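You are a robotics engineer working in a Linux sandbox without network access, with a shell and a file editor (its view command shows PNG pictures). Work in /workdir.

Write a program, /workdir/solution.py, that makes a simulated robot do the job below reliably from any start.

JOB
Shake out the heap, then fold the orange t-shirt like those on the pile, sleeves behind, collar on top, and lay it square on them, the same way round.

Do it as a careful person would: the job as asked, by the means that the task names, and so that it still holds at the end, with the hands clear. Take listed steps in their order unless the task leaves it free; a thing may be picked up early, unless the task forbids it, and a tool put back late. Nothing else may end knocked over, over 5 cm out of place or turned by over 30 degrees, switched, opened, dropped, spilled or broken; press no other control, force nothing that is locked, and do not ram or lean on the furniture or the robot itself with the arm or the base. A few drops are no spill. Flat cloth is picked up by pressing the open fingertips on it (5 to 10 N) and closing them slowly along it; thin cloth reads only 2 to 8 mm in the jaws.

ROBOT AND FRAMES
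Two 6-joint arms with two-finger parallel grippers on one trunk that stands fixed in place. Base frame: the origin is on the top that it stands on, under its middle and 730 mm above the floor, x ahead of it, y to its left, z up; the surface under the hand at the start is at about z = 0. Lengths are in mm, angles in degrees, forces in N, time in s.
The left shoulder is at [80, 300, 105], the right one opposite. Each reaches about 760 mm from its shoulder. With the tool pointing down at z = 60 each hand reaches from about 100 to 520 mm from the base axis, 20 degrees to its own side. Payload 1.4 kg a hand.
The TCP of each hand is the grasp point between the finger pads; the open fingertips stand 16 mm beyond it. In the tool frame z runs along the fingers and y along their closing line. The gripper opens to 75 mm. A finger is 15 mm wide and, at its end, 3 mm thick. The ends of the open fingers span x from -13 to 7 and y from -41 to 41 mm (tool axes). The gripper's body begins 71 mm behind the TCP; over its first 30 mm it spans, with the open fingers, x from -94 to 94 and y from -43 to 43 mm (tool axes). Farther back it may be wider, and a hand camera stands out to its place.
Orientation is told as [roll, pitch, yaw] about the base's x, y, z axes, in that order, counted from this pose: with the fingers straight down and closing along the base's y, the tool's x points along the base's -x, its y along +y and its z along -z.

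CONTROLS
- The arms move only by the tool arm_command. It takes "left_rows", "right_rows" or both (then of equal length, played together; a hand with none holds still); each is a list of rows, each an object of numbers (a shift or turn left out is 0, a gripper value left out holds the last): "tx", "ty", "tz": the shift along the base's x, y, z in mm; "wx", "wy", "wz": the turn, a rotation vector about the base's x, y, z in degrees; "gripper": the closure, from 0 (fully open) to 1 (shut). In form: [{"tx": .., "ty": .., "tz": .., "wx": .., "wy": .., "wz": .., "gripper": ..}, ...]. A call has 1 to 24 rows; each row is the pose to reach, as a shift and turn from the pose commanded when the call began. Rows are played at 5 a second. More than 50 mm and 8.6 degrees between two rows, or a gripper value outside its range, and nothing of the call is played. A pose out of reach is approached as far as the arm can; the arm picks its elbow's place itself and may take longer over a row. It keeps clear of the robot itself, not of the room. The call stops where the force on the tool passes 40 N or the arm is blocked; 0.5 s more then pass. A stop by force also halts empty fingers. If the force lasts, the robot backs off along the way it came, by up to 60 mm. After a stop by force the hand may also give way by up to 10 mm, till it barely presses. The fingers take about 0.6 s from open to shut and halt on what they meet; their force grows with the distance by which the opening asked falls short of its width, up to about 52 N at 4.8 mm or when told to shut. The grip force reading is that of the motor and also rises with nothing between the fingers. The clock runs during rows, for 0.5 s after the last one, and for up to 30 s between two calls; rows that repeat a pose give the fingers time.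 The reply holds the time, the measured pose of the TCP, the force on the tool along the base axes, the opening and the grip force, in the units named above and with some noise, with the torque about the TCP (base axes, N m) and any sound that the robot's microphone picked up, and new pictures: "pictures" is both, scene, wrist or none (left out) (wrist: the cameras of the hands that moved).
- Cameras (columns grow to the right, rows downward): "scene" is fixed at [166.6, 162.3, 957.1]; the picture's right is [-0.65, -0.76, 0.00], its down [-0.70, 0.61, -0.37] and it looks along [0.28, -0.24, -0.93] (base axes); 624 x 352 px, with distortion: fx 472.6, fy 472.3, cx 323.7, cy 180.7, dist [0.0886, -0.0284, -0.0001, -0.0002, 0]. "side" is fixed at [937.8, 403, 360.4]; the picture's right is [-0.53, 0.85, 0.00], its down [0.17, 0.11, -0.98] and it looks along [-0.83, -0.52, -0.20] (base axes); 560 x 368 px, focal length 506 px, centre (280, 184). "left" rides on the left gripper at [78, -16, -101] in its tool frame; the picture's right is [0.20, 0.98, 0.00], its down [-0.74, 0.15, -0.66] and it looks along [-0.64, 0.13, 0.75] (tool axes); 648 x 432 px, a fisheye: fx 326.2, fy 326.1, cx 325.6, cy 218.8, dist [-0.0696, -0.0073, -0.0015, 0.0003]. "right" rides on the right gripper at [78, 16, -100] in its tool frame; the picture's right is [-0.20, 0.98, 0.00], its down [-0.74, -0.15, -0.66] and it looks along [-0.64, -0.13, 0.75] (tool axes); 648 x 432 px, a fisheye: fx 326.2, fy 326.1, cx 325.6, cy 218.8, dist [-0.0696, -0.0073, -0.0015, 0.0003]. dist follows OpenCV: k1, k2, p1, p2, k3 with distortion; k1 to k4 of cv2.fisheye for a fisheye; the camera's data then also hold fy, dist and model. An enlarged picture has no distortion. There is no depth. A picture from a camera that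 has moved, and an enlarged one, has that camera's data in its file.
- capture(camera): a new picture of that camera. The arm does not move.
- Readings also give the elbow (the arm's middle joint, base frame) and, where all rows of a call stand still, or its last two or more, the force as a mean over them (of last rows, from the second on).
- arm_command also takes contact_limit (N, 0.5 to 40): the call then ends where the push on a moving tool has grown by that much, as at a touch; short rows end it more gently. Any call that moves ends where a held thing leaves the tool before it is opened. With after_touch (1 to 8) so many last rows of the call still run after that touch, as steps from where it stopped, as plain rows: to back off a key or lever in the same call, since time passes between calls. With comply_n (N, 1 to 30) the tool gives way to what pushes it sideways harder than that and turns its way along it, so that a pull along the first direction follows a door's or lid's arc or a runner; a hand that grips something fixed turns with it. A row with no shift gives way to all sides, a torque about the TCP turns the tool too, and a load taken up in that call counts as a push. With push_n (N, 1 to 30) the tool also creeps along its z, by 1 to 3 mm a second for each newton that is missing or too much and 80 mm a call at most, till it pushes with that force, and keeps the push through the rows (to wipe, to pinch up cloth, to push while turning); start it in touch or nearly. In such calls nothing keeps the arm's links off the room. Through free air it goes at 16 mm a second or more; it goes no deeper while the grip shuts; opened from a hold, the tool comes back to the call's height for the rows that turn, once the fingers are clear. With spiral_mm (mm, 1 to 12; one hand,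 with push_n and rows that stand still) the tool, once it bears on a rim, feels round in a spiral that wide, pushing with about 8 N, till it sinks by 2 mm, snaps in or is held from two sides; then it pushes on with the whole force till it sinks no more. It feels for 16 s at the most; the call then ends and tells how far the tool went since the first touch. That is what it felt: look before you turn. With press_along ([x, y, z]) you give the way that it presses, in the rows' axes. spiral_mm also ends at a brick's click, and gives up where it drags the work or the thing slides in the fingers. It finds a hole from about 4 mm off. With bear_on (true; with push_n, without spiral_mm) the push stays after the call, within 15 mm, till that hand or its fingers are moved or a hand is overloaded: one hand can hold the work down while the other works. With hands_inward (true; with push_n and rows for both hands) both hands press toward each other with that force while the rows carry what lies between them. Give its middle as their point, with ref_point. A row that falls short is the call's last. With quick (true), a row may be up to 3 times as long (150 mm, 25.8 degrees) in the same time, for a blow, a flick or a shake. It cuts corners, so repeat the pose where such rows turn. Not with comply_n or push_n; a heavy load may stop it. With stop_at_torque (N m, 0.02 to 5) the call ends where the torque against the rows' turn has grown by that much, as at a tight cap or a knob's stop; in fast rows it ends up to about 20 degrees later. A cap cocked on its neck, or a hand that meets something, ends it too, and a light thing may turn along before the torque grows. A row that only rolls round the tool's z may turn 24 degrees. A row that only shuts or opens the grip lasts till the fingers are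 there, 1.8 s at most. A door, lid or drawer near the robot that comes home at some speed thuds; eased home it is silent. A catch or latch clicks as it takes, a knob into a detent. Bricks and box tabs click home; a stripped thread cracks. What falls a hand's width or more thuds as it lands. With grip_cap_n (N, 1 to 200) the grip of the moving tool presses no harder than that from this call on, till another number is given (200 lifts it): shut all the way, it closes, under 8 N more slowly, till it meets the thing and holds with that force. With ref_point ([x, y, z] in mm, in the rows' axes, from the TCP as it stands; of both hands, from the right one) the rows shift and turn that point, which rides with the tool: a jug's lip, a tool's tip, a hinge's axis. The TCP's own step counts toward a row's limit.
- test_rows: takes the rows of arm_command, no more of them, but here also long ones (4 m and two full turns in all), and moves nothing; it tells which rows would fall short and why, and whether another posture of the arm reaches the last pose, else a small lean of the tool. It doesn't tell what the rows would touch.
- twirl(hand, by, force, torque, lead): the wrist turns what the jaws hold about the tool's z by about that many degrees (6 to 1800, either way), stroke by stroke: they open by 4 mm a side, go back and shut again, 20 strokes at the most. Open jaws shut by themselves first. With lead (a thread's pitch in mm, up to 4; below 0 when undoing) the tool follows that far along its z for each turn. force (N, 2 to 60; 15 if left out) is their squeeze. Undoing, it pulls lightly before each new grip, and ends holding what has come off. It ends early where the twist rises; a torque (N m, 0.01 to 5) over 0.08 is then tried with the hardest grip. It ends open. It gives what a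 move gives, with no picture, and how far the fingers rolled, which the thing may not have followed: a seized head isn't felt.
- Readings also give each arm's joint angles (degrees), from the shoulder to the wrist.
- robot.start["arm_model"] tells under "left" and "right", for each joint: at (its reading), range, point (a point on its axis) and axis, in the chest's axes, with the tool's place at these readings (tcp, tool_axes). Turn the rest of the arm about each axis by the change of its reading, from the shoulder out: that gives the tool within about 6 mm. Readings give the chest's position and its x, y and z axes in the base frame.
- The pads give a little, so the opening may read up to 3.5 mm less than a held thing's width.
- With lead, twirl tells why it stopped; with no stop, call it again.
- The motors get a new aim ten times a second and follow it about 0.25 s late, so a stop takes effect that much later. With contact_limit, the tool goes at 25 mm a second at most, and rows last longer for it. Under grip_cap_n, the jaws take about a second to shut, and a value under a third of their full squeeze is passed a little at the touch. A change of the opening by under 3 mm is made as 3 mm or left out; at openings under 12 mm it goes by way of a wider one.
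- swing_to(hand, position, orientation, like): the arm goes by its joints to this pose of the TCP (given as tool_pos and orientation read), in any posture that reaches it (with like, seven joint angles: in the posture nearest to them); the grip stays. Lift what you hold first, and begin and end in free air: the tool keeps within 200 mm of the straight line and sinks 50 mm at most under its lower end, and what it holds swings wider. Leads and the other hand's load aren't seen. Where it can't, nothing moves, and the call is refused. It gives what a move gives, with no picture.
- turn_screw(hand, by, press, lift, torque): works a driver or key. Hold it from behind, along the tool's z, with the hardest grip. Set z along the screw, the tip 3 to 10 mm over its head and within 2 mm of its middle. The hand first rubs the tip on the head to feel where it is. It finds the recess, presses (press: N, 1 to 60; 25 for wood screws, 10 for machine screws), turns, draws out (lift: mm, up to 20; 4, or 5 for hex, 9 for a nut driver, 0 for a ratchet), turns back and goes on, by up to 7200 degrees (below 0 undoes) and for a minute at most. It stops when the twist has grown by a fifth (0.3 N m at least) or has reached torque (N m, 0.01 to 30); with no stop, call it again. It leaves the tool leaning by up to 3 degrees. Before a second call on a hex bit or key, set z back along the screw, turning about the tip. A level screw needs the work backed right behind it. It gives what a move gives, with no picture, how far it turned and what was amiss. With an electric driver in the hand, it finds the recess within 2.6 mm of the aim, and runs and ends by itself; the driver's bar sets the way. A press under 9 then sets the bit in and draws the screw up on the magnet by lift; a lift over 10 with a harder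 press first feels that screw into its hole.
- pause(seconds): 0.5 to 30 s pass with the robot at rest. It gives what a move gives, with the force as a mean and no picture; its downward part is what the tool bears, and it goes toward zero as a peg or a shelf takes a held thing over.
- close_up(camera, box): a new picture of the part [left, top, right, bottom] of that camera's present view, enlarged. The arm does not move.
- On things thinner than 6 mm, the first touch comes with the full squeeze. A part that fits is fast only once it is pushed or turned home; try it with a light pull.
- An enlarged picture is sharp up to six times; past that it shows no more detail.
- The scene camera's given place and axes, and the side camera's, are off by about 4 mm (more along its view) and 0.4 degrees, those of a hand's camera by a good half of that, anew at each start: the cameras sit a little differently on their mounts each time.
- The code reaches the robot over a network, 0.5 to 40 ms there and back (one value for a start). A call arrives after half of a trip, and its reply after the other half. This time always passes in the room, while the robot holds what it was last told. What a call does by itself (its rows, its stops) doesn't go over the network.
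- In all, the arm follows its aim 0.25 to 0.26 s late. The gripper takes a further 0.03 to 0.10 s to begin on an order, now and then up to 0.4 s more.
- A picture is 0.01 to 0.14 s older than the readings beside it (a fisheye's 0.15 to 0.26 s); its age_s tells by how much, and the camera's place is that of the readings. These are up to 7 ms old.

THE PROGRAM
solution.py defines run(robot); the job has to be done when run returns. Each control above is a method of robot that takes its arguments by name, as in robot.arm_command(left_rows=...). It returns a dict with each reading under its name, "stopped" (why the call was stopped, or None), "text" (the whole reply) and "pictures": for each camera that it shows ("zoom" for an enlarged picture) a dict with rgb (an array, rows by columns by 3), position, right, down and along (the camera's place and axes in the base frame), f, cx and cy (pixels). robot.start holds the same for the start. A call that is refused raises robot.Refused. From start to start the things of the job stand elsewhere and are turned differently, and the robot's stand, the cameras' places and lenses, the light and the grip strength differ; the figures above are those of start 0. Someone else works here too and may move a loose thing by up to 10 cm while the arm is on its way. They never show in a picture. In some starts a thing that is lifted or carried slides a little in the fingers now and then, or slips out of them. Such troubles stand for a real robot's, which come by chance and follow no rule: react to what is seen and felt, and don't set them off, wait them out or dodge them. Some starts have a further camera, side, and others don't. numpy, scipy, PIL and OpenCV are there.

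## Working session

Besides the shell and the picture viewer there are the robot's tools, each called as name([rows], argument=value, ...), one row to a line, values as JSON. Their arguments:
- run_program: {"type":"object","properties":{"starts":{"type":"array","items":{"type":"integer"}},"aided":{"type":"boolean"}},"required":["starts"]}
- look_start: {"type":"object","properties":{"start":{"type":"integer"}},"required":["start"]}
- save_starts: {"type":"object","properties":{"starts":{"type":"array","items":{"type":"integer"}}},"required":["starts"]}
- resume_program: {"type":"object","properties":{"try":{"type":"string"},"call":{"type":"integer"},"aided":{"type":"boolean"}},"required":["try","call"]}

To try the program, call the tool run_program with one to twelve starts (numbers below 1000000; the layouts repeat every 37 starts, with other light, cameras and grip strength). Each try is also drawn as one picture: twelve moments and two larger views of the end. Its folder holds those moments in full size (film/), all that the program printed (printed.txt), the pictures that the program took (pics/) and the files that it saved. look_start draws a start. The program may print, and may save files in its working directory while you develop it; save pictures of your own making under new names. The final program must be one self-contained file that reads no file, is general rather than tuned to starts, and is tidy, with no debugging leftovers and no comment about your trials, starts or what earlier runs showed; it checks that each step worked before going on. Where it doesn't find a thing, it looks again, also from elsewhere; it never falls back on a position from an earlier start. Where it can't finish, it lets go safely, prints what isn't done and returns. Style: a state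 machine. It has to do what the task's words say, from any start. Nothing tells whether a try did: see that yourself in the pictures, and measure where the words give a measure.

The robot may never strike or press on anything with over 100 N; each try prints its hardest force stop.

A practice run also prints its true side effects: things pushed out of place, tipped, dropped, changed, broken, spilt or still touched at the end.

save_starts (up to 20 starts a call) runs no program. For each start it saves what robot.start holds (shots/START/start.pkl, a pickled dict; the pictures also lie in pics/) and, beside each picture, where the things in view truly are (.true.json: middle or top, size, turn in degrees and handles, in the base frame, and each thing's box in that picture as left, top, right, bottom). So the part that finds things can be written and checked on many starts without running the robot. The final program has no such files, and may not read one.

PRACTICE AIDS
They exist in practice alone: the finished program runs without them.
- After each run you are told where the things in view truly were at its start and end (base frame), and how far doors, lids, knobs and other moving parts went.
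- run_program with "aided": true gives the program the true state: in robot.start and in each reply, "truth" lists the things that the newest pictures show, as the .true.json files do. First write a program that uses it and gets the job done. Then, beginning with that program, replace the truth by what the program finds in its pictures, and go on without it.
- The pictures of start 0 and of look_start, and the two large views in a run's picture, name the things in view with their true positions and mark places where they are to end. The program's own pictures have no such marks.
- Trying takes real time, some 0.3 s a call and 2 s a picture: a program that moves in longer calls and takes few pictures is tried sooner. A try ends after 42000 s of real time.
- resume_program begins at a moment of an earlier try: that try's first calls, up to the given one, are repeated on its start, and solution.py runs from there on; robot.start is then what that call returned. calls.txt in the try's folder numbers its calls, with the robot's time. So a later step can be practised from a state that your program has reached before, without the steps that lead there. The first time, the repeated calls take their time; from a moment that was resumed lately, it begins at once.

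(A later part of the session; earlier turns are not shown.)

View /workdir/dev/m.png

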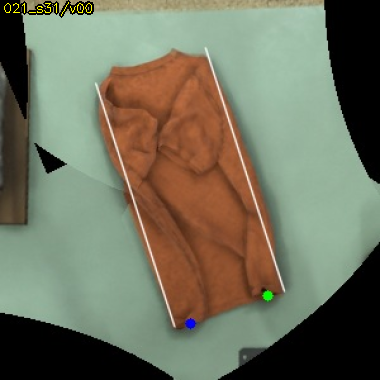

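```bash
cd /workdir; ls dev dev/src; wc -l dev/src/*; cat dev/src/a_kin.py dev/src/b_cam.py
```

```text
dev:
ba.py
ba16.pkl
ba2.py
ba28.pkl
ba31.pkl
ba8.pkl
build.py
cal12.pkl
cal20.pkl
cal25.pkl
cal3.pkl
cal31.pkl
cal33.pkl
cal4.pkl
cal6.pkl
cam.py
col.py
e2.py
e3.py
e4.py
e5.py
e6.py
f1.py
f2.py
f3.py
f4.py
f5.py
fake.py
fl.py
g1.py
g2.py
gl.py
hook.py
hv.py
kin0.py
ld.py
lib0.py
look.py
look2.py
m.png
m0.png
m1.png
m12.png
m24.png
m36.png
mk.py
mont.py
mont2.py
pool.pkl
pool.py
sh.sh
src
src_v1
surv.py
survey.txt
t.py
t1.py
t2.py
tcal.py
tfake.py
trace.py
tres.py
x1.py

dev/src:
a_kin.py
b_cam.py
c_rig.py
d_look.py
e_hold.py
f_spread.py
g_shirt.py
h_fold.py
j_job.py
  193 dev/src/a_kin.py
  148 dev/src/b_cam.py
  132 dev/src/c_rig.py
  138 dev/src/d_look.py
  202 dev/src/e_hold.py
  147 dev/src/f_spread.py
  152 dev/src/g_shirt.py
   54 dev/src/h_fold.py
  201 dev/src/j_job.py
 1367 total
"""Shake out a heaped t-shirt, fold it like those on the pile and lay it on them."""
import copy
import itertools
import re
from contextlib import suppress
from dataclasses import dataclass, replace
from enum import Enum

import cv2
import numpy as np
from scipy import ndimage
from scipy.spatial.transform import Rotation

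# Lengths are in mm and angles in degrees throughout.

# ---------------------------------------------------------------- geometry

UP = np.array([0.0, 0.0, 1.0])


def norm(v):
    return np.linalg.norm(v, axis=-1)


def unit(v):
    return v / (norm(v)[..., None] + 1e-9)


def heading(deg):
    return np.stack([np.cos(np.radians(deg)), np.sin(np.radians(deg))], -1)


def angle(v):
    return np.degrees(np.arctan2(v[..., 1], v[..., 0]))


def wrap(deg, period=360.0):
    return (deg + period / 2) % period - period / 2


def left_of(v):
    return np.stack([-v[..., 1], v[..., 0]], -1)


def at_height(xy, z):
    xy = np.asarray(xy, float)[..., :2]
    return np.concatenate([xy, np.broadcast_to(np.asarray(z, float)[..., None], xy[..., :1].shape)], -1)


def turn(axis, deg):
    """Rotation matrices about the x (0), y (1) or z (2) axis."""
    a = np.radians(deg)
    i, j = (axis + 1) % 3, (axis + 2) % 3
    m = np.zeros(np.shape(a) + (3, 3))
    m[..., axis, axis] = 1.0
    m[..., i, i] = m[..., j, j] = np.cos(a)
    m[..., j, i], m[..., i, j] = np.sin(a), -np.sin(a)
    return m


@dataclass
class Frame:
    """A place and a bearing on the table. Its own coordinates count along the bearing and to the left of it."""
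    origin: np.ndarray
    bearing: float

    def place(self, local):
        return self.origin + np.asarray(local, float) @ turn(2, self.bearing)[:2, :2].T

    def local(self, xy):
        return (np.asarray(xy)[..., :2] - self.origin) @ turn(2, self.bearing)[:2, :2]


# ---------------------------------------------------------------- arm model

HANDS = ("left", "right")
OTHER = {"left": "right", "right": "left"}
FINGERS_DOWN = np.diag([-1.0, 1.0, -1.0])
UPPER_ARM, FOREARM, WRIST, ELBOW_SET = 264.0, 252.3, 74.0, 13.77
TOOL = np.array([44.0, 0.0, 166.3])
JOINT_LOW = np.array([-144.0, -60.0, 30.0, -84.0, 12.0, -114.0])
JOINT_HIGH = np.array([168.0, 108.0, 148.0, 85.0, 168.0, 114.0])
STIFFNESS = np.array([80.0, 80.0, 80.0, 35.0, 18.0, 18.0]) * 1000.0  # N mm for each radian
MID_RANGE = np.array([0.0, 25.0, 75.0, 80.0, 90.0, 0.0])
# The arm as balls: foot, shoulder, upper arm, elbow, forearm, wrist, gripper, camera, fingers.
BALL_RADII = np.array([52, 50, 42, 42, 42, 52, 48, 42, 42, 48, 42, 42, 42, 44, 44, 18, 22, 32, 16], float)
TOOL_BALLS = np.array([[-44, 0, -125], [-50, 25, -88], [-50, -25, -88], [35, 0, -112], [80, 0, -104],
                       [-15, 0, -42], [0, 0, 0]], float)
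MAST_BALLS = at_height(np.full((14, 2), [-12.0, 0.0]), np.arange(20.0, 580.0, 40.0))
MAST_RADII = np.where(MAST_BALLS[:, 2] < 130, 52.0, 32.0)


class Arm:
    """Kinematics of one arm. Joint values are always motor readings; poses are where the tool really is."""

    def __init__(self, hand, errors=None):
        self.side = 1.0 if hand == "left" else -1.0
        self.foot = self.base = np.array([60.0, 300.0 * self.side, 105.0])
        self.offsets, self.sags = np.zeros(6), False
        if errors is not None:
            # The joints' offsets turn the tool everywhere, but hardly shift it in the middle of its range.
            self.errors, middle = errors, self.pose(MID_RANGE)[0]
            self.offsets, shift, self.camera_shift, self.camera_turn = np.split(errors, [6, 9, 12])
            self.base, self.sags = self.foot + shift + middle - self.pose(MID_RANGE)[0], True

    def deviation(self, q):
        """What the joints stand off their readings: fixed offsets and the sag under the links' weight."""
        d = np.zeros(q.shape) + self.offsets
        if self.sags:
            levers = np.sin(np.radians(np.cumsum(q[..., 1:4], -1) - [0.0, ELBOW_SET, 0.0]))
            d[..., 1:4] += levers @ np.array([[0.65, 0.0, 0.0], [0.39, 0.35, 0.0], [0.12, 0.11, 0.3]])
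        return d

    def chain(self, q):
        q = np.asarray(q, float)
        j1, j2, j3, j4, j5, j6 = np.moveaxis(q + self.deviation(q), -1, 0)
        yaw = turn(2, -self.side * j1)
        upper, fore, hand = (yaw @ turn(1, a) for a in (j2, j2 + j3 - ELBOW_SET, j2 + j3 + j4))
        shoulder = self.base + 20.0 * yaw[..., 0]
        elbow = shoulder + UPPER_ARM * upper[..., 2]
        wrist = elbow + FOREARM * fore[..., 2]
        cross = wrist + WRIST * hand[..., 2]
        axes = hand @ turn(0, -self.side * (j5 - 90.0)) @ turn(2, -self.side * j6)
        return shoulder, elbow, wrist, cross, fore, hand, axes

    def pose(self, q):
        _, _, _, cross, _, _, axes = self.chain(q)
        return cross + axes @ TOOL, axes

    def balls(self, q):
        shoulder, elbow, wrist, cross, fore, hand, axes = self.chain(q)
        knob = elbow - 58.0 * fore[..., 0]
        links = [np.broadcast_to(self.foot - 55.0 * UP, shoulder.shape)]
        links += [shoulder + (elbow - shoulder) * s for s in (0, 0.25, 0.5, 0.75, 1)]
        links += [knob + (wrist - knob) * s for s in (0, 1 / 3, 2 / 3, 1)] + [cross, cross - 55.0 * hand[..., 0]]
        return np.stack(links + [cross + axes @ (TOOL + ball) for ball in TOOL_BALLS], -2)

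    def joints(self, p, axes):
        """Readings that put the tool at this pose; NaN where it is out of reach."""
        d = p - axes @ TOOL - self.base
        out = at_height(heading(angle(d)), 0.0)
        x, z = axes[..., 0], axes[..., 2]
        pitch = np.arctan2((z * out).sum(-1), z[..., 2]) % (2 * np.pi)
        r = norm(d[..., :2]) - 20.0 - WRIST * np.sin(pitch)
        h = d[..., 2] - WRIST * np.cos(pitch)
        bend = np.arccos(np.clip((r * r + h * h - UPPER_ARM ** 2 - FOREARM ** 2) / (2 * UPPER_ARM * FOREARM), -1, 1))
        j2 = np.arctan2(r, h) - np.arctan2(FOREARM * np.sin(bend), UPPER_ARM + FOREARM * np.cos(bend))
        j3 = bend + np.radians(ELBOW_SET)
        j5 = np.pi / 2 + self.side * np.arcsin(np.clip(np.cross(out, z)[..., 2], -1, 1))
        unrolled = out * np.cos(pitch)[..., None] - UP * np.sin(pitch)[..., None]
        j6 = -self.side * np.arctan2((np.cross(unrolled, x) * z).sum(-1), (unrolled * x).sum(-1))
        real = np.degrees(np.stack([-self.side * np.radians(angle(d)), j2, j3, pitch - j2 - j3, j5, j6], -1))
        q = real - self.deviation(real - self.offsets)
        return np.where(((q > JOINT_LOW) & (q < JOINT_HIGH)).all(-1, keepdims=True), q, np.nan)

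    def pressing(self, q, newtons):
        """The aim with which the soft joints, held up at q, press the tool down with this force."""
        levers = (self.pose(q + np.degrees(1e-3) * np.eye(6))[0] - self.pose(q)[0])[:, 2] / 1e-3
        return q - np.degrees(newtons * levers / STIFFNESS)

    def bearing(self, p):
        return angle(np.asarray(p)[..., :2] - self.base[:2])

    def own_gap(self, balls):
        """Least distance of the hand from its own foot plate and upper arm, and of the arm from the robot's mast."""
        own = ball_gap(balls[..., 10:, :], BALL_RADII[10:], balls[..., :5, :], BALL_RADII[:5])
        mast = norm(balls[..., :2] - [-10.0, 0.0]) - BALL_RADII - np.where(balls[..., 2] < 160, 50.0, 28.0)
        plate = norm(np.maximum(np.abs(balls[..., -1, :] - self.foot * [1, 1, 0]) - [36.0, 100.0, 30.0], 0.0))
        return np.minimum.reduce([own, mast.min(-1), plate - 14.0])


def ball_gap(a, a_radii, b, b_radii):
    squares = (a * a).sum(-1)[..., None] + (b * b).sum(-1)[..., None, :] - 2.0 * a @ np.swapaxes(b, -1, -2)
    return (np.sqrt(np.abs(squares)) - (a_radii[:, None] + b_radii)).min((-1, -2))


def arms_gap(a, b):
    radii = BALL_RADII + 18.0 * (np.arange(len(BALL_RADII)) < 5)
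    return ball_gap(a, radii, b, radii)


NOMINAL = {hand: Arm(hand) for hand in HANDS}


def read_pose(reply, hand):
    axes = Rotation.from_euler("xyz", reply[hand + "_orientation"], degrees=True).as_matrix() @ FINGERS_DOWN
    return np.array(reply[hand + "_tool_pos"], float), axes


def read_joints(reply, hand):
    return np.delete(np.array(reply[hand + "_joint angles"], float), 2)


# ---------------------------------------------------------------- hand cameras

class Camera:
    """The fisheye on one hand: its lens, its seat on the tool and the part of the picture that the hand leaves free."""

    def __init__(self, reply, hand):
        picture = reply["pictures"][hand]
        p, axes = read_pose(reply, hand)
        self.seat = axes.T @ (np.asarray(picture["position"]) - p)
        self.axes = Rotation.from_matrix(axes.T @ np.stack([picture[k] for k in ("right", "down", "along")], 1))
        self.focal = np.array([picture["f"], picture["fy"]])
        self.centre = np.array([picture["cx"], picture["cy"]]) - 0.5
        self.lens = np.r_[np.asarray(picture["dist"])[::-1], 1.0]

    def place(self, arm, q):
        p, axes = arm.pose(q)
        seated = Rotation.from_rotvec(arm.camera_turn, degrees=True) * self.axes
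        return p + axes @ (self.seat + arm.camera_shift), axes @ seated.as_matrix()

    def pixels(self, local):
        across = np.hypot(local[..., 0], local[..., 1]) + 1e-6
        theta = np.minimum(np.arctan2(across, local[..., 2]), 1.4)
        scale = theta * np.polyval(self.lens.astype(local.dtype), theta * theta) / across
        return local[..., :2] * scale[..., None] * self.focal.astype(local.dtype) + self.centre.astype(local.dtype)

    def rays(self, pixels):
        flat = (pixels - self.centre) / self.focal
        theta = bent = norm(flat)
        for _ in range(8):
            theta = bent / np.polyval(self.lens, theta * theta)
        return at_height(unit(flat) * np.sin(theta)[..., None], np.cos(theta))

    def margin(self, pixels):
        """How many pixels inside the picture and clear of the shut fingers these lie."""
        u, v = np.abs(pixels[..., 0] - self.centre[0]), pixels[..., 1]
        return np.minimum.reduce([v - 2, 318 - np.hypot(u, v - self.centre[1]), 0.62 * (150 + 1.25 * u - v), 320 - v])


@dataclass
class View:
    """One picture of a hand camera and the joints of both arms when it was taken."""
    hand: str
    rgb: np.ndarray
    joints: dict


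def hidden(origin, points, balls, radii):
    """Whether one of the balls is in the way from origin (..., 3) to each of the points (n, 3)."""
    sights, centres = unit(points - origin[..., None, :]), balls - origin[..., None, :]
    grazing = np.sqrt(np.maximum(norm(centres) ** 2 - radii ** 2, 0.0))
    return (sights @ np.swapaxes(centres, -1, -2) > grazing[..., None, :]).any(-1)


def sighting(rig, hand, joints, points):
    """For a hand's camera: its place, the pixels of these points, and how many pixels clear each one is."""
    camera, arm = rig.cameras[hand], rig.arms[hand]
    origin, axes = camera.place(arm, joints[hand])
    pixels = camera.pixels(((points - origin[..., None, :]) @ axes).astype(np.float32))
    others = np.vstack([rig.arms[OTHER[hand]].balls(joints[OTHER[hand]]), MAST_BALLS])
    blocked = hidden(origin, points, arm.balls(joints[hand])[..., :10, :], BALL_RADII[:10] + 4)
    blocked |= hidden(origin, points, others, np.r_[BALL_RADII + 4, MAST_RADII])
    return origin, pixels, np.where(blocked, -1.0, camera.margin(pixels))


class Grid:
    """A patch of a level plane as a picture whose columns run along x and whose rows run along y."""

    def __init__(self, points, border, step):
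        points = np.reshape(points, (-1, 2))
        self.low, self.step = points.min(0) - border, step
        ticks = [np.arange(low, high + step / 2, step) for low, high in zip(self.low, points.max(0) + border)]
        self.points = np.stack(np.meshgrid(*ticks), -1)
        self.shape = self.points.shape[:2]

    def cells(self, xy):
        return (np.asarray(xy)[..., :2] - self.low) / self.step

    def sample(self, image, xy):
        cells = np.clip(np.rint(np.nan_to_num(self.cells(xy))), 0, np.array(self.shape[::-1]) - 1).astype(int)
        return image[cells[..., 1], cells[..., 0]]

    def fill(self, polygon):
        corners = np.rint(8 * self.cells(polygon)).astype(np.int32)
        return cv2.fillPoly(np.zeros(self.shape, np.uint8), [corners], 1, shift=3) > 0

    def outline(self, mask):
        """The border of the largest blob, or None."""
        borders = cv2.findContours(mask.astype(np.uint8), cv2.RETR_EXTERNAL, cv2.CHAIN_APPROX_NONE)[0]
        return max(borders, key=cv2.contourArea)[:, 0] * self.step + self.low if borders else None

    def picture(self, rig, view, z):
        """A view laid on this patch at height z, and its pixels to the mm (zero where it shows nothing)."""
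        points = at_height(self.points.reshape(-1, 2), z)
        origin, pixels, margin = sighting(rig, view.hand, view.joints, points)
        detail = rig.cameras[view.hand].focal[0] * (origin[2] - z) / norm(points - origin) ** 2
        rgb = cv2.remap(view.rgb, pixels.reshape(*self.shape, 2), None, cv2.INTER_LINEAR)
        return rgb.astype(np.float32), np.where(margin > 0, detail, 0.0).reshape(self.shape)


# ---------------------------------------------------------------- self-calibration

# Expected size of: six joint offsets, the shift of the arm's foot, the camera's shift and its turn.
ERROR_SIZES = np.array([0.5, 0.4, 0.5, 2.5, 2.0, 3.0, 1.2, 1.2, 1.2, 1.6, 1.6, 1.6, 0.25, 0.25, 0.25])
# The marks are the ends of the dark plates on which the arms stand, each with the way it points along y.
MARKS = [(np.array([60.0, foot + 75.0 * way]), way) for foot in (300.0, -300.0) for way in (1, -1)]
PLATE_Z = 2.0


def find_marks(rig, view, reach):
    """The marks that show within reach of where they are expected, each with the pixel that shows it."""
    for mark, way in MARKS:
        grid, core = Grid(mark, 48.0 + reach, 1.0), Grid(mark, np.array([48.0, 40.0]), 1.0)
        if sighting(rig, view.hand, view.joints, at_height([mark], PLATE_Z))[2][0] < 5:
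            continue
        across, along = np.moveaxis(core.points - mark, -1, 0)
        pattern = cv2.GaussianBlur(((np.abs(across) > 36) | (way * along > 25)).astype(np.float32), (0, 0), 1.5)
        rgb, detail = grid.picture(rig, view, PLATE_Z)
        used = (way * along > -15).astype(np.float32)
        scores = np.nan_to_num(cv2.matchTemplate(rgb[..., 1], pattern, cv2.TM_CCOEFF_NORMED, mask=used), posinf=0.0)
        _, score, _, corner = cv2.minMaxLoc(scores)
        seen = grid.low + corner + mark - core.low
        if score > 0.8 and grid.sample(detail, seen) > 0.15:
            yield at_height(mark, PLATE_Z), sighting(rig, view.hand, view.joints, at_height([seen], PLATE_Z))[1][0]


def calibrate(rig, hand, views):
    """Fit an arm's errors to where its camera sees the marks; gives the number of sightings that agree."""
    camera, x, agreeing = rig.cameras[hand], np.zeros(len(ERROR_SIZES)), 0
    for reach, tolerances in ((60.0, (30, 15, 8, 5, 3, 3)), (20.0, (3, 2, 2)), (12.0, (2, 2))):
        found = [(v.joints[hand], *pair) for v in views if v.hand == hand for pair in find_marks(rig, v, reach)]
        if not found:
            return 0
        joints, marks, pixels = map(np.array, zip(*found))

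        def misses(scaled):
            origins, axes = camera.place(Arm(hand, scaled * ERROR_SIZES), joints)
            return (camera.pixels(np.einsum("ni,nij->nj", marks - origins, axes)) - pixels).ravel()

        for tolerance in tolerances:
            miss = misses(x)
            slopes = np.stack([(misses(x + 1e-3 * step) - miss) / 1e-3 for step in np.eye(len(x))], 1)
            weighted = slopes.T * np.repeat(1.5 / (1.0 + (norm(miss.reshape(-1, 2)) / tolerance) ** 2), 2)
            x -= np.linalg.solve(weighted @ slopes + np.eye(len(x)), weighted @ miss + x)
        rig.arms[hand] = Arm(hand, x * ERROR_SIZES)
        agreeing = int((norm(misses(x).reshape(-1, 2)) < 2.5).sum())
    return agreeing
```

```bash
cd /workdir; cat dev/src/c_rig.py dev/src/d_look.py
```

```text
# ---------------------------------------------------------------- motion

class Setback(Exception):
    """A step did not go as planned, so that the things have to be looked at anew."""


PARK = np.array([-60.0, -20.0, 75.0, 80.0, 90.0, 0.0])
JAWS, HELD_WIDTH = 75.0, 0.9
ROW_NAMES = ("tx", "ty", "tz", "wx", "wy", "wz", "gripper")
# Paces, as the longest step between two rows.
CREEP, GENTLE, STEADY, BRISK, FLICK = 14.0, 26.0, 46.0, 90.0, 140.0


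def between(keys, stations):
    """Values at fractional row numbers of a table."""
    keys = np.asarray(keys, float)
    flat = keys.reshape(len(keys), -1)
    columns = [np.interp(stations, np.arange(len(keys)), column) for column in flat.T]
    return np.stack(columns, -1).reshape(np.shape(stations) + keys.shape[1:])


def dense(keys, count):
    """A table with `count` rows on each of its legs."""
    return between(keys, np.arange(count * (len(keys) - 1) + 1) / count)


class Rig:
    """Both arms. Moves are queued as rows of postures and jaw openings, and played by flush."""

    def __init__(self, robot):
        self.robot, self.reply = robot, robot.start
        self.cameras = {hand: Camera(robot.start, hand) for hand in HANDS}
        self.arms = {hand: Arm(hand, np.zeros(len(ERROR_SIZES))) for hand in HANDS}
        self.random = np.random.default_rng(0)
        self.opening = dict.fromkeys(HANDS, JAWS)
        self.queue, self.aim, self.commanded = [], {}, {}
        self.take_stock()

    def take_stock(self):
        self.queue = []
        self.aim = self.joints()
        self.commanded = {hand: read_pose(self.reply, hand) for hand in HANDS}

    def joints(self):
        return {hand: read_joints(self.reply, hand) for hand in HANDS}

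    def lag(self, hand):
        """How far the tool is held back from its aim."""
        return np.subtract(*self.arms[hand].pose([self.aim[hand], read_joints(self.reply, hand)])[0])

    def width(self, hand):
        return self.reply[hand + "_width"]

    def stay(self, rows=1, openings=None):
        self.opening = {**self.opening, **(openings or {})}
        self.queue += [(self.aim, self.opening)] * rows

    def lead(self, paths, pace, openings=None):
        """Queue rows that take each of these hands through its postures, all in step."""
        keys = {hand: np.vstack([self.aim[hand], path]) for hand, path in paths.items()}
        legs = max(map(len, keys.values())) - 1
        stations = np.linspace(0, legs, 24 * legs + 1)
        effort = np.full(24 * legs, 1e-6)
        for hand, postures in keys.items():
            p, axes = NOMINAL[hand].pose(between(postures, stations))
            turns = Rotation.from_matrix(axes[1:] @ axes[:-1].transpose(0, 2, 1)).magnitude()
            effort = np.maximum.reduce([effort, norm(np.diff(p, axis=0)), 6.0 * np.degrees(turns)])
        spent = np.r_[0.0, np.cumsum(effort)]
        for station in np.interp(np.linspace(0, spent[-1], int(np.ceil(spent[-1] / pace)) + 1)[1:], spent, stations):
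            self.aim = {**self.aim, **{hand: between(postures, station) for hand, postures in keys.items()}}
            self.stay(1, openings)

    def rows(self, hand, steps):
        """These steps as a table of shifts, turns and closures from the pose commanded last."""
        origin, origin_axes = self.commanded[hand]
        p, axes = NOMINAL[hand].pose([aim[hand] for aim, _ in steps])
        turns = Rotation.from_matrix(axes @ origin_axes.T).as_rotvec(degrees=True)
        return np.c_[p - origin, turns, [1.0 - opening[hand] / JAWS for _, opening in steps]]

    def flush(self):
        while self.queue:
            tables = {hand: self.rows(hand, self.queue[:24]) for hand in HANDS}
            # A call stays short of a half turn, where the rotation vector jumps.
            count = min(np.cumprod(norm(table[:, 3:6]) < 160.0).sum() for table in tables.values())
            rows = {h + "_rows": [dict(zip(ROW_NAMES, row)) for row in tables[h][:count].tolist()] for h in HANDS}
            try:
                self.reply = self.robot.arm_command(**rows, quick=True)
            except self.robot.Refused as refusal:
                self.queue, self.aim = [], self.joints()
                raise Setback(f"a move was refused: {refusal}") from refusal
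            stop = self.reply["stopped"] or ""
            slip = re.search(r"row (\d+) \((left|right) hand\): the held thing left", stop)
            if slip and self.width(slip[2]) >= HELD_WIDTH:
                # Cloth that buckles between the jaws ends a call as if it had slipped out.
                self.commanded = {hand: read_pose(self.reply, hand) for hand in HANDS}
                self.queue = self.queue[max(int(slip[1]) - 1, 1):]
            elif stop or "out of reach" in self.reply["text"]:
                self.take_stock()
                raise Setback(f"a move ended early: {stop or 'out of reach'}")
            else:
                self.commanded = {hand: NOMINAL[hand].pose(self.queue[count - 1][0][hand]) for hand in HANDS}
                self.queue = self.queue[count:]

    def gaps(self, pairs):
        """For pairs of postures: each arm's height over the table and gap to the robot, and the gap between them."""
        balls = [self.arms[hand].balls(pairs[:, i]) for i, hand in enumerate(HANDS)]
        heights = [(b[:, 5:, 2] - BALL_RADII[5:]).min(-1) for b in balls]
        return np.stack(heights + [self.arms[h].own_gap(b) for h, b in zip(HANDS, balls)] + [arms_gap(*balls)], -1)

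    def travel(self, goals, openings=None):
        """Queue a way through free air to these postures."""
        ends = np.array([[self.aim[hand] for hand in HANDS], [goals.get(hand, self.aim[hand]) for hand in HANDS]])
        needed = np.minimum([100.0, 100.0, 15.0, 15.0, 30.0], self.gaps(ends).min(0) - 3.0)
        # Detours lead through blends of the two ends and the parked posture, with the first joint blended apart.
        blends = self.random.dirichlet([0.3] * 3, (1500, 2, 2, 2))[..., [0, 1, 1, 1, 1, 1], :]
        detours = (blends * np.stack([*ends, [PARK, PARK]], -1)).sum(-1)
        ways = [ends] + [np.array([ends[0], *detour[:1 + i % 2], ends[1]]) for i, detour in enumerate(detours)]
        for way in sorted(ways, key=lambda w: np.abs(np.diff(w, axis=0)).max((1, 2)).sum() + 10 * len(w)):
            if (self.gaps(between(way, np.linspace(0, len(way) - 1, 20 * len(way)))) > needed).all():
                for pair in way[1:]:
                    self.lead(dict(zip(HANDS, pair)), BRISK, openings)
                return
        raise Setback("the arms find no free way")

    def photograph(self, hand, q):
        """A view from this posture, with the other arm parked."""
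        self.travel({hand: q, OTHER[hand]: PARK}, dict.fromkeys(HANDS, 0.0))
        self.stay(2)
        self.flush()
        return View(hand, self.robot.capture(camera=hand)["pictures"][hand]["rgb"], self.joints())


# ---------------------------------------------------------------- looking

# Postures from which a hand's camera sees the marks and, between them, everything within the arm's reach.
SURVEY = np.array([
    [8, 23, 35, 67, 77, -109], [38, -10, 111, 76, 145, -95], [38, -36, 130, 76, 143, -77],
    [1, -29, 126, 70, 138, -91], [-67, -19, 118, 71, 130, -63], [-106, -26, 107, 77, 132, -107],
    [-111, -41, 99, 76, 100, 109], [-47, -30, 97, 80, 21, 108], [-25, -41, 131, 71, 23, 80],
    [-4, -17, 94, 63, 81, 106], [26, 13, 105, -2, 24, 107], [44, 4, 102, -14, 24, 104],
    [58, 13, 76, 80, 84, 93], [42, -4, 107, 78, 34, 73], [39, -17, 110, 78, 57, 28],
    [46, 23, 53, 77, 76, -49], [51, 16, 71, 60, 60, -62]], float)


def redness(tint):
    return tint[..., 0] - tint[..., 1]


def blueness(tint):
    return tint[..., 2] - tint[..., 1]


def is_table(tint):
    return (np.abs(redness(tint)) < 0.11) & (np.abs(blueness(tint)) < 0.13) & (tint[..., 1] > -0.9)


def is_orange(tint):
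    return (redness(tint) > 0.46) & (blueness(tint) < -0.1)


def is_blue(tint):
    return blueness(tint) - redness(tint) > 0.3


def disc(radius):
    return cv2.getStructuringElement(cv2.MORPH_ELLIPSE, (2 * radius + 1,) * 2)


def opened(mask, radius):
    return cv2.morphologyEx(mask.astype(np.uint8), cv2.MORPH_OPEN, disc(radius)) > 0


def closed(mask, radius):
    return cv2.morphologyEx(mask.astype(np.uint8), cv2.MORPH_CLOSE, disc(radius)) > 0


def depth_in(mask, step):
    """Distance from a mask's border, positive inside."""
    inner, outer = (cv2.distanceTransform(m.astype(np.uint8), cv2.DIST_L2, 5) for m in (mask, ~mask))
    return np.where(mask, inner - 0.5, 0.5 - outer) * step


class Mosaic:
    """Several views laid on one level patch. Colours are tints: logarithms relative to the table's colour."""

    def __init__(self, eyes, views, grid, z):
        self.grid = grid
        pictures, self.details = map(np.array, zip(*(grid.picture(eyes.rig, view, z) for view in views)))
        self.tints = np.log(pictures + 4.0) - np.array([eyes.table_colour[v.hand] for v in views])[:, None, None]
        self.seen = self.details.max(0) > 0.1
        weights = self.details ** 6 + 1e-20
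        self.tint = (self.tints * weights[..., None]).sum(0) / weights.sum(0)[..., None]

    def share(self, test):
        return (test(self.tints) * self.details ** 2).sum(0) / ((self.details ** 2).sum(0) + 1e-9) * self.seen

    def mask(self, test):
        """Where all good views agree on the colour; this leaves out what a raised thing only hides."""
        return (test(self.tints) | (self.details < 0.55 * self.details.max(0))).all(0) & self.seen


class Eyes:
    """Chooses where to look from, and takes the views."""

    def __init__(self, rig):
        self.rig, self.table_colour = rig, {}
        self.postures = rig.random.uniform([-130, -45, 35, -50, 18, -110], [160, 70, 150, 83, 162, 110], (45000, 6))
        arm = rig.arms["left"]
        balls, (origins, axes) = arm.balls(self.postures), rig.cameras["left"].place(arm, self.postures)
        high = ((balls[:, 5:, 2] - BALL_RADII[5:]).min(1) > 175) & (origins[:, 2] > 330) & (axes[:, 2, 2] < -0.3)
        beside_mast = (np.hypot(np.maximum(balls[..., 0], 0.0), balls[..., 1]) - BALL_RADII).min(1)
        clear = (arm.own_gap(balls) > 50) & (beside_mast > 100)
        self.postures = self.postures[high & clear & (balls[..., 1].min(1) > -100)]

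    def survey(self, hand, jitter=0.0):
        postures = np.clip(SURVEY + self.rig.random.uniform(-jitter, jitter, SURVEY.shape), JOINT_LOW, JOINT_HIGH)
        return [self.rig.photograph(hand, q) for q in postures]

    def learn_colours(self, views):
        grid = Grid([[0.0, -180.0], [260.0, 180.0]], 0.0, 6.0)
        for hand in HANDS:
            pictures = [grid.picture(self.rig, view, 0.0) for view in views if view.hand == hand]
            colours = np.log(np.concatenate([rgb[detail > 0] for rgb, detail in pictures]) + 4.0)
            self.table_colour[hand] = np.median(colours - colours[:, 1:2], 0) + np.median(colours[:, 1])

    def look(self, points, count, z=0.0):
        """Views that show edges of any direction at these points sharply, and not from behind."""
        points, options, blurs = at_height(points, z), [], []
        for hand in HANDS:
            origins, _, margins = sighting(self.rig, hand, {hand: self.postures, OTHER[hand]: PARK}, points)
            away = points - origins[:, None]
            behind = np.maximum(away[..., :2] @ heading(np.arange(0.0, 360.0, 90.0)).T / -away[..., 2:], 0.0)
            pixel = norm(away) ** 2 / -away[..., 2] / self.rig.cameras[hand].focal[0]
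            blurs.append(np.where((margins > 8)[..., None], 2.0 * pixel[..., None] + 8.0 * behind, 60.0))
            options += [(hand, q) for q in self.postures]
        blurs, chosen = np.concatenate(blurs).reshape(len(options), -1), [0] * count
        for i in list(range(count)) * 2:
            others = blurs[chosen[:i] + chosen[i + 1:]].min(0, initial=60.0)
            chosen[i] = int(np.minimum(blurs, others).sum(1).argmin())
        return [self.rig.photograph(*options[i]) for i in sorted(set(chosen))]


# ---------------------------------------------------------------- the table

class Table:
    """Where the table is free for the shirt, and how high a hand has to stay elsewhere."""

    def __init__(self):
        self.grid = Grid([[-620.0, -980.0], [900.0, 980.0]], 0.0, 6.0)
        self.bare = np.zeros(self.grid.shape, bool)
        self.room = self.inland = self.heights = None

    def update(self, eyes, views):
        mosaic = Mosaic(eyes, views, self.grid, 0.0)
        bare = mosaic.share(lambda tint: is_table(tint) | is_orange(tint)) > 0.3
        if self.inland is None:
            border = self.grid.outline(opened(mosaic.share(is_table) > 0.5, 3))
            if border is None:
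                raise Setback("the table is not in sight")
            self.inland = depth_in(self.grid.fill(cv2.convexHull(border.astype(np.float32))[:, 0]), self.grid.step)
            self.bare = bare
        self.bare = np.where(mosaic.details.max(0) > 0.42, bare, self.bare) & (self.inland > 0)
        plates = (np.abs(np.abs(self.grid.points - [60.0, 0.0]) - [0.0, 300.0]) < [40.0, 104.0]).all(-1)
        free = opened(closed(self.bare | plates, 2), 2)
        self.room = depth_in(free & ~plates, self.grid.step)
        heights = np.select([self.inland < -80, ~free & (self.inland > 10)], [150.0, 66.0], 0.0)
        self.heights = cv2.dilate(heights, disc(5))
        return mosaic
```

```bash
cd /workdir; cat dev/src/e_hold.py
```

```text
# ---------------------------------------------------------------- planning how a hand is held

FINGERTIP = np.array([-3.0, 0.0, 16.0])
HOVER = 115.0
ARMS_APART = 14.0
# The attitudes to choose from: a twist, a lean that keeps both fingertips level, and a roll that does not.
ATTITUDE_TICKS = np.arange(-180.0, 180.0, 15.0), np.arange(-100.0, 101.0, 10.0), np.arange(-90.0, 91.0, 15.0)
TWIST, LEAN, ROLL = (ticks.ravel() for ticks in np.meshgrid(*ATTITUDE_TICKS, indexing="ij"))
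ATTITUDES = turn(2, TWIST) @ Rotation.from_rotvec(np.c_[ROLL, LEAN, 0 * ROLL], degrees=True).as_matrix() @ FINGERS_DOWN
CHANGE_COSTS = [(wrap(ticks[:, None] - ticks) / scale) ** 2 for ticks, scale in zip(ATTITUDE_TICKS, (15.0, 36.0, 36.0))]


@dataclass
class Stroke:
    """What one hand does: it pinches at the first point of a way, and lets go at the last."""
    way: np.ndarray             # places of the fingertips
    across: np.ndarray          # heading of the line in which the fingers should close, for all points or for each
    leeway: float = 90.0        # by how much that heading may be off at the pinch
    slant: np.ndarray = 0.0     # how far the fingers point along that heading instead of down
    opening: float = 45.0
    wipe: np.ndarray = 0.0      # shift of the opened fingers before they rise
    pinches: bool = True        # if not, the way begins where the hand is
    lets_go: bool = True

    def stations(self):
        """The way with two places of approach and three of retreat, and the wanted turn of the hand at each."""
        first, last = self.way[0], self.way[-1] + self.wipe
        approach = [at_height(first, max(HOVER, first[2] + 80.0)), first + 36.0 * UP] if self.pinches else [first] * 2
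        retreat = [last + 30.0 * UP, at_height(last, max(HOVER, last[2] + 60.0))] if self.lets_go else [last] * 2
        across, slant = (np.pad(np.broadcast_to(v, len(self.way)), (2, 3), "edge") for v in (self.across, self.slant))
        return np.vstack([approach, self.way, last, retreat]), turn(2, across) @ turn(1, -slant)


class Route:
    """All postures in which a hand can pass the stations of a stroke, and the cheapest chain of them."""

    def __init__(self, hands, hand, stroke):
        self.stroke, self.arm = stroke, hands.rig.arms[hand]
        tips, turns = stroke.stations()
        axes = turns[:, None] @ ATTITUDES
        self.choices = self.arm.joints(tips[:, None] - axes @ FINGERTIP, axes)
        self.reached = ~np.isnan(self.choices[..., 0])
        self.choice_balls = self.arm.balls(self.choices[self.reached]).astype(np.float32)
        self.stiffness = 60.0 / np.clip(norm(np.diff(tips, axis=0)), 15.0, 90.0)
        deviation, tilt = np.abs(wrap(TWIST - 90.0, 180.0)), np.hypot(LEAN, ROLL)
        wishes = np.tile((tilt / 120.0) ** 2, (len(tips), 1))
        wishes[-4] += stroke.lets_go * ((tilt / 25.0) ** 2 + (deviation / 50.0) ** 2)
        if stroke.pinches:
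            uneven = np.abs(axes[2, :, 2, 1]) > abs(turns[2, 2, 0]) + 0.02
            allowed = ~uneven & (np.abs(ROLL) < 20.0) & (tilt < 55.0) & (deviation <= stroke.leeway)
            wishes[2] = np.where(allowed, (deviation / 30.0) ** 2 + (LEAN / 25.0) ** 2 + (ROLL / 10.0) ** 2, np.inf)
        else:
            wishes[2] = 200.0 * ((axes[2] - self.arm.pose(hands.rig.aim[hand])[1]) ** 2).sum((1, 2))
        leeway = hands.leeway(self.arm, self.choice_balls)
        self.costs = np.where(self.reached, wishes, np.inf)
        self.costs[self.reached] += np.where(leeway > 0.0, np.maximum(18.0 - leeway, 0.0) / 25.0, np.inf)
        self.choose(self.costs)

    def choose(self, costs):
        totals = costs.reshape(-1, *map(len, ATTITUDE_TICKS)).copy()
        for i, stiffness in enumerate(self.stiffness):
            onward = totals[i]
            for changes in CHANGE_COSTS:
                onward = (onward[..., None] + stiffness * changes[:, None, None]).min(0)
            totals[i + 1] += onward
        chain, self.cost = [totals[-1].argmin()], totals[-1].min()
        for total, stiffness in zip(totals[-2::-1], self.stiffness[::-1]):
            changes = sum(np.ix_(*(c[i] for c, i in zip(CHANGE_COSTS, np.unravel_index(chain[0], total.shape)))))
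            chain.insert(0, (total + stiffness * changes).argmin())
        self.postures = self.choices[np.arange(len(chain)), chain]
        self.balls = self.arm.balls(self.postures)

    def avoid(self, other_balls, softness):
        """Choose anew, keeping away from the other arm as it stands at each station."""
        parts = np.split(self.choice_balls, np.cumsum(self.reached.sum(1))[:-1])
        gaps = np.concatenate([arms_gap(part, other) for part, other in zip(parts, other_balls)])
        costs = self.costs.copy()
        costs[self.reached] += (np.maximum(2.0 * ARMS_APART - gaps, 0.0) / softness) ** 2
        self.choose(costs)

    def is_sound(self):
        """Whether the hand also stays on its way, and clear of the robot, between the stations."""
        postures = dense(self.postures, 2)
        places = self.arm.pose(postures)[0]
        return norm(places - dense(places[::2], 2)).max() < 35.0 and self.arm.own_gap(self.arm.balls(postures)).min() > 15.0


def cost_of(plan):
    return sum(route.cost for route in plan.values())


# ---------------------------------------------------------------- pinching and carrying

PRESS_N = 7.0


class Hands:
    """Plans and makes strokes, with one hand or with both in step. A plan gives the route for each hand."""

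    def __init__(self, rig, table):
        self.rig, self.table = rig, table

    def leeway(self, arm, balls):
        """How much more room an arm has than it needs from itself, the mast and what is on the table."""
        hand = balls[..., 9:17, :]
        over = hand[..., 2] - BALL_RADII[9:17] - self.table.grid.sample(self.table.heights, hand)
        return np.minimum(over.min(-1), arm.own_gap(balls) - 22.0)

    def plan(self, strokes):
        """A plan for these strokes with which the arms stay apart; None if there is none."""
        if any(len(s.way) > 1 and s.pinches for s in strokes.values()):
            pinches = {h: replace(s, way=s.way[:1], across=np.ravel(s.across)[0], slant=np.ravel(s.slant)[0],
                                  wipe=0.0, lets_go=False) for h, s in strokes.items()}
            if not self.plan(pinches):
                return None
        routes = {hand: Route(self, hand, stroke) for hand, stroke in strokes.items()}
        if np.isinf(cost_of(routes)):
            return None
        plans = (self.keep_apart({hand: copy.copy(routes[hand]) for hand in order}) for order in itertools.permutations(routes))
        return min(filter(None, plans), key=cost_of, default=None)

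    def keep_apart(self, plan):
        """Let the arms give way to each other in turn, ever more firmly; gives the plan if that succeeds."""
        parked = np.tile(PARK, (max(len(route.postures) for route in plan.values()), 1))

        def balls(hand, steps):
            return self.rig.arms[hand].balls(dense(plan[hand].postures if hand in plan else parked, steps))

        for softness, hand in itertools.product((40.0, 20.0, 10.0, 4.0), plan):
            if arms_gap(balls("left", 2), balls("right", 2)).min() < ARMS_APART + 4.0:
                plan[hand].avoid(balls(OTHER[hand], 1), softness)
        apart = arms_gap(balls("left", 2), balls("right", 2)).min() > ARMS_APART
        return plan if apart and all(route.is_sound() for route in plan.values()) else None

    def plan_either(self, *strokes):
        """The best plan for one hand to make the first of these strokes that can be made."""
        for stroke in strokes:
            plans = list(filter(None, (self.plan({hand: stroke}) for hand in HANDS)))
            if plans:
                return min(plans, key=cost_of)
        return None

    def tip(self, hand):
        p, axes = self.rig.arms[hand].pose(self.rig.aim[hand])
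        return p + axes @ FINGERTIP

    def plan_onward(self, ways, across=0.0, **manner):
        """A plan to go on along these ways from where the hands are."""
        return self.plan({hand: Stroke(np.vstack([self.tip(hand), way]), across, pinches=False, **manner)
                          for hand, way in ways.items()})

    def pinch(self, plan):
        """Press the open fingertips on the cloth and close them."""
        self.rig.travel({**dict.fromkeys(HANDS, PARK), **{h: r.postures[0] for h, r in plan.items()}},
                        {h: r.stroke.opening for h, r in plan.items()})
        self.rig.stay()
        self.advance(plan, slice(1, 2), STEADY)
        self.advance(plan, slice(2, 3), CREEP)
        self.rig.lead({h: [r.arm.pressing(r.postures[2], PRESS_N)] for h, r in plan.items()}, CREEP)
        for share in (1.0, 0.75, 0.5, 0.25, 0.0):
            self.rig.stay(1, {h: share * r.stroke.opening for h, r in plan.items()})
        self.rig.flush()
        self.advance(plan, slice(2, 3), STEADY)

    def advance(self, plan, part, pace):
        self.rig.lead({hand: route.postures[part] for hand, route in plan.items()}, pace)

    def check_hold(self, plan):
        self.rig.flush()
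        if any(self.rig.width(hand) < HELD_WIDTH for hand in plan):
            raise Setback("a hand is empty")

    def let_go(self, plan):
        self.rig.stay(2, {hand: self.rig.width(hand) + 24.0 for hand in plan})
        self.advance(plan, slice(-3, -1), GENTLE)
        self.advance(plan, slice(-1, None), STEADY)
        self.rig.flush()

    def make(self, plan, pace):
        self.pinch(plan)
        self.check_hold(plan)
        self.advance(plan, slice(3, -3), pace)
        self.check_hold(plan)
        self.let_go(plan)

    def shift_to(self, heights):
        """Queue a move of these hands straight up or down to these heights, if they can go there."""
        ways = {hand: np.linspace(self.tip(hand), at_height(self.tip(hand), z), 6)[1:] for hand, z in heights.items()}
        if plan := ways and self.plan_onward(ways, lets_go=False):
            self.advance(plan, slice(3, -3), STEADY)

    def set_down(self):
        """From any state: lower what a hand still holds, open, and rise."""
        places = {hand: self.tip(hand) for hand in HANDS}
        floors = {hand: self.table.grid.sample(self.table.heights, places[hand]) + 20.0 for hand in HANDS}
        holding = [hand for hand in HANDS if self.rig.opening[hand] == 0 and self.rig.width(hand) >= HELD_WIDTH]
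        self.shift_to({hand: min(places[hand][2], floors[hand] if holding else np.inf) for hand in HANDS})
        self.rig.stay(3, dict.fromkeys(HANDS, 40.0))
        self.shift_to({hand: max(self.tip(hand)[2], HOVER + 20.0) for hand in HANDS})
        self.rig.flush()
```

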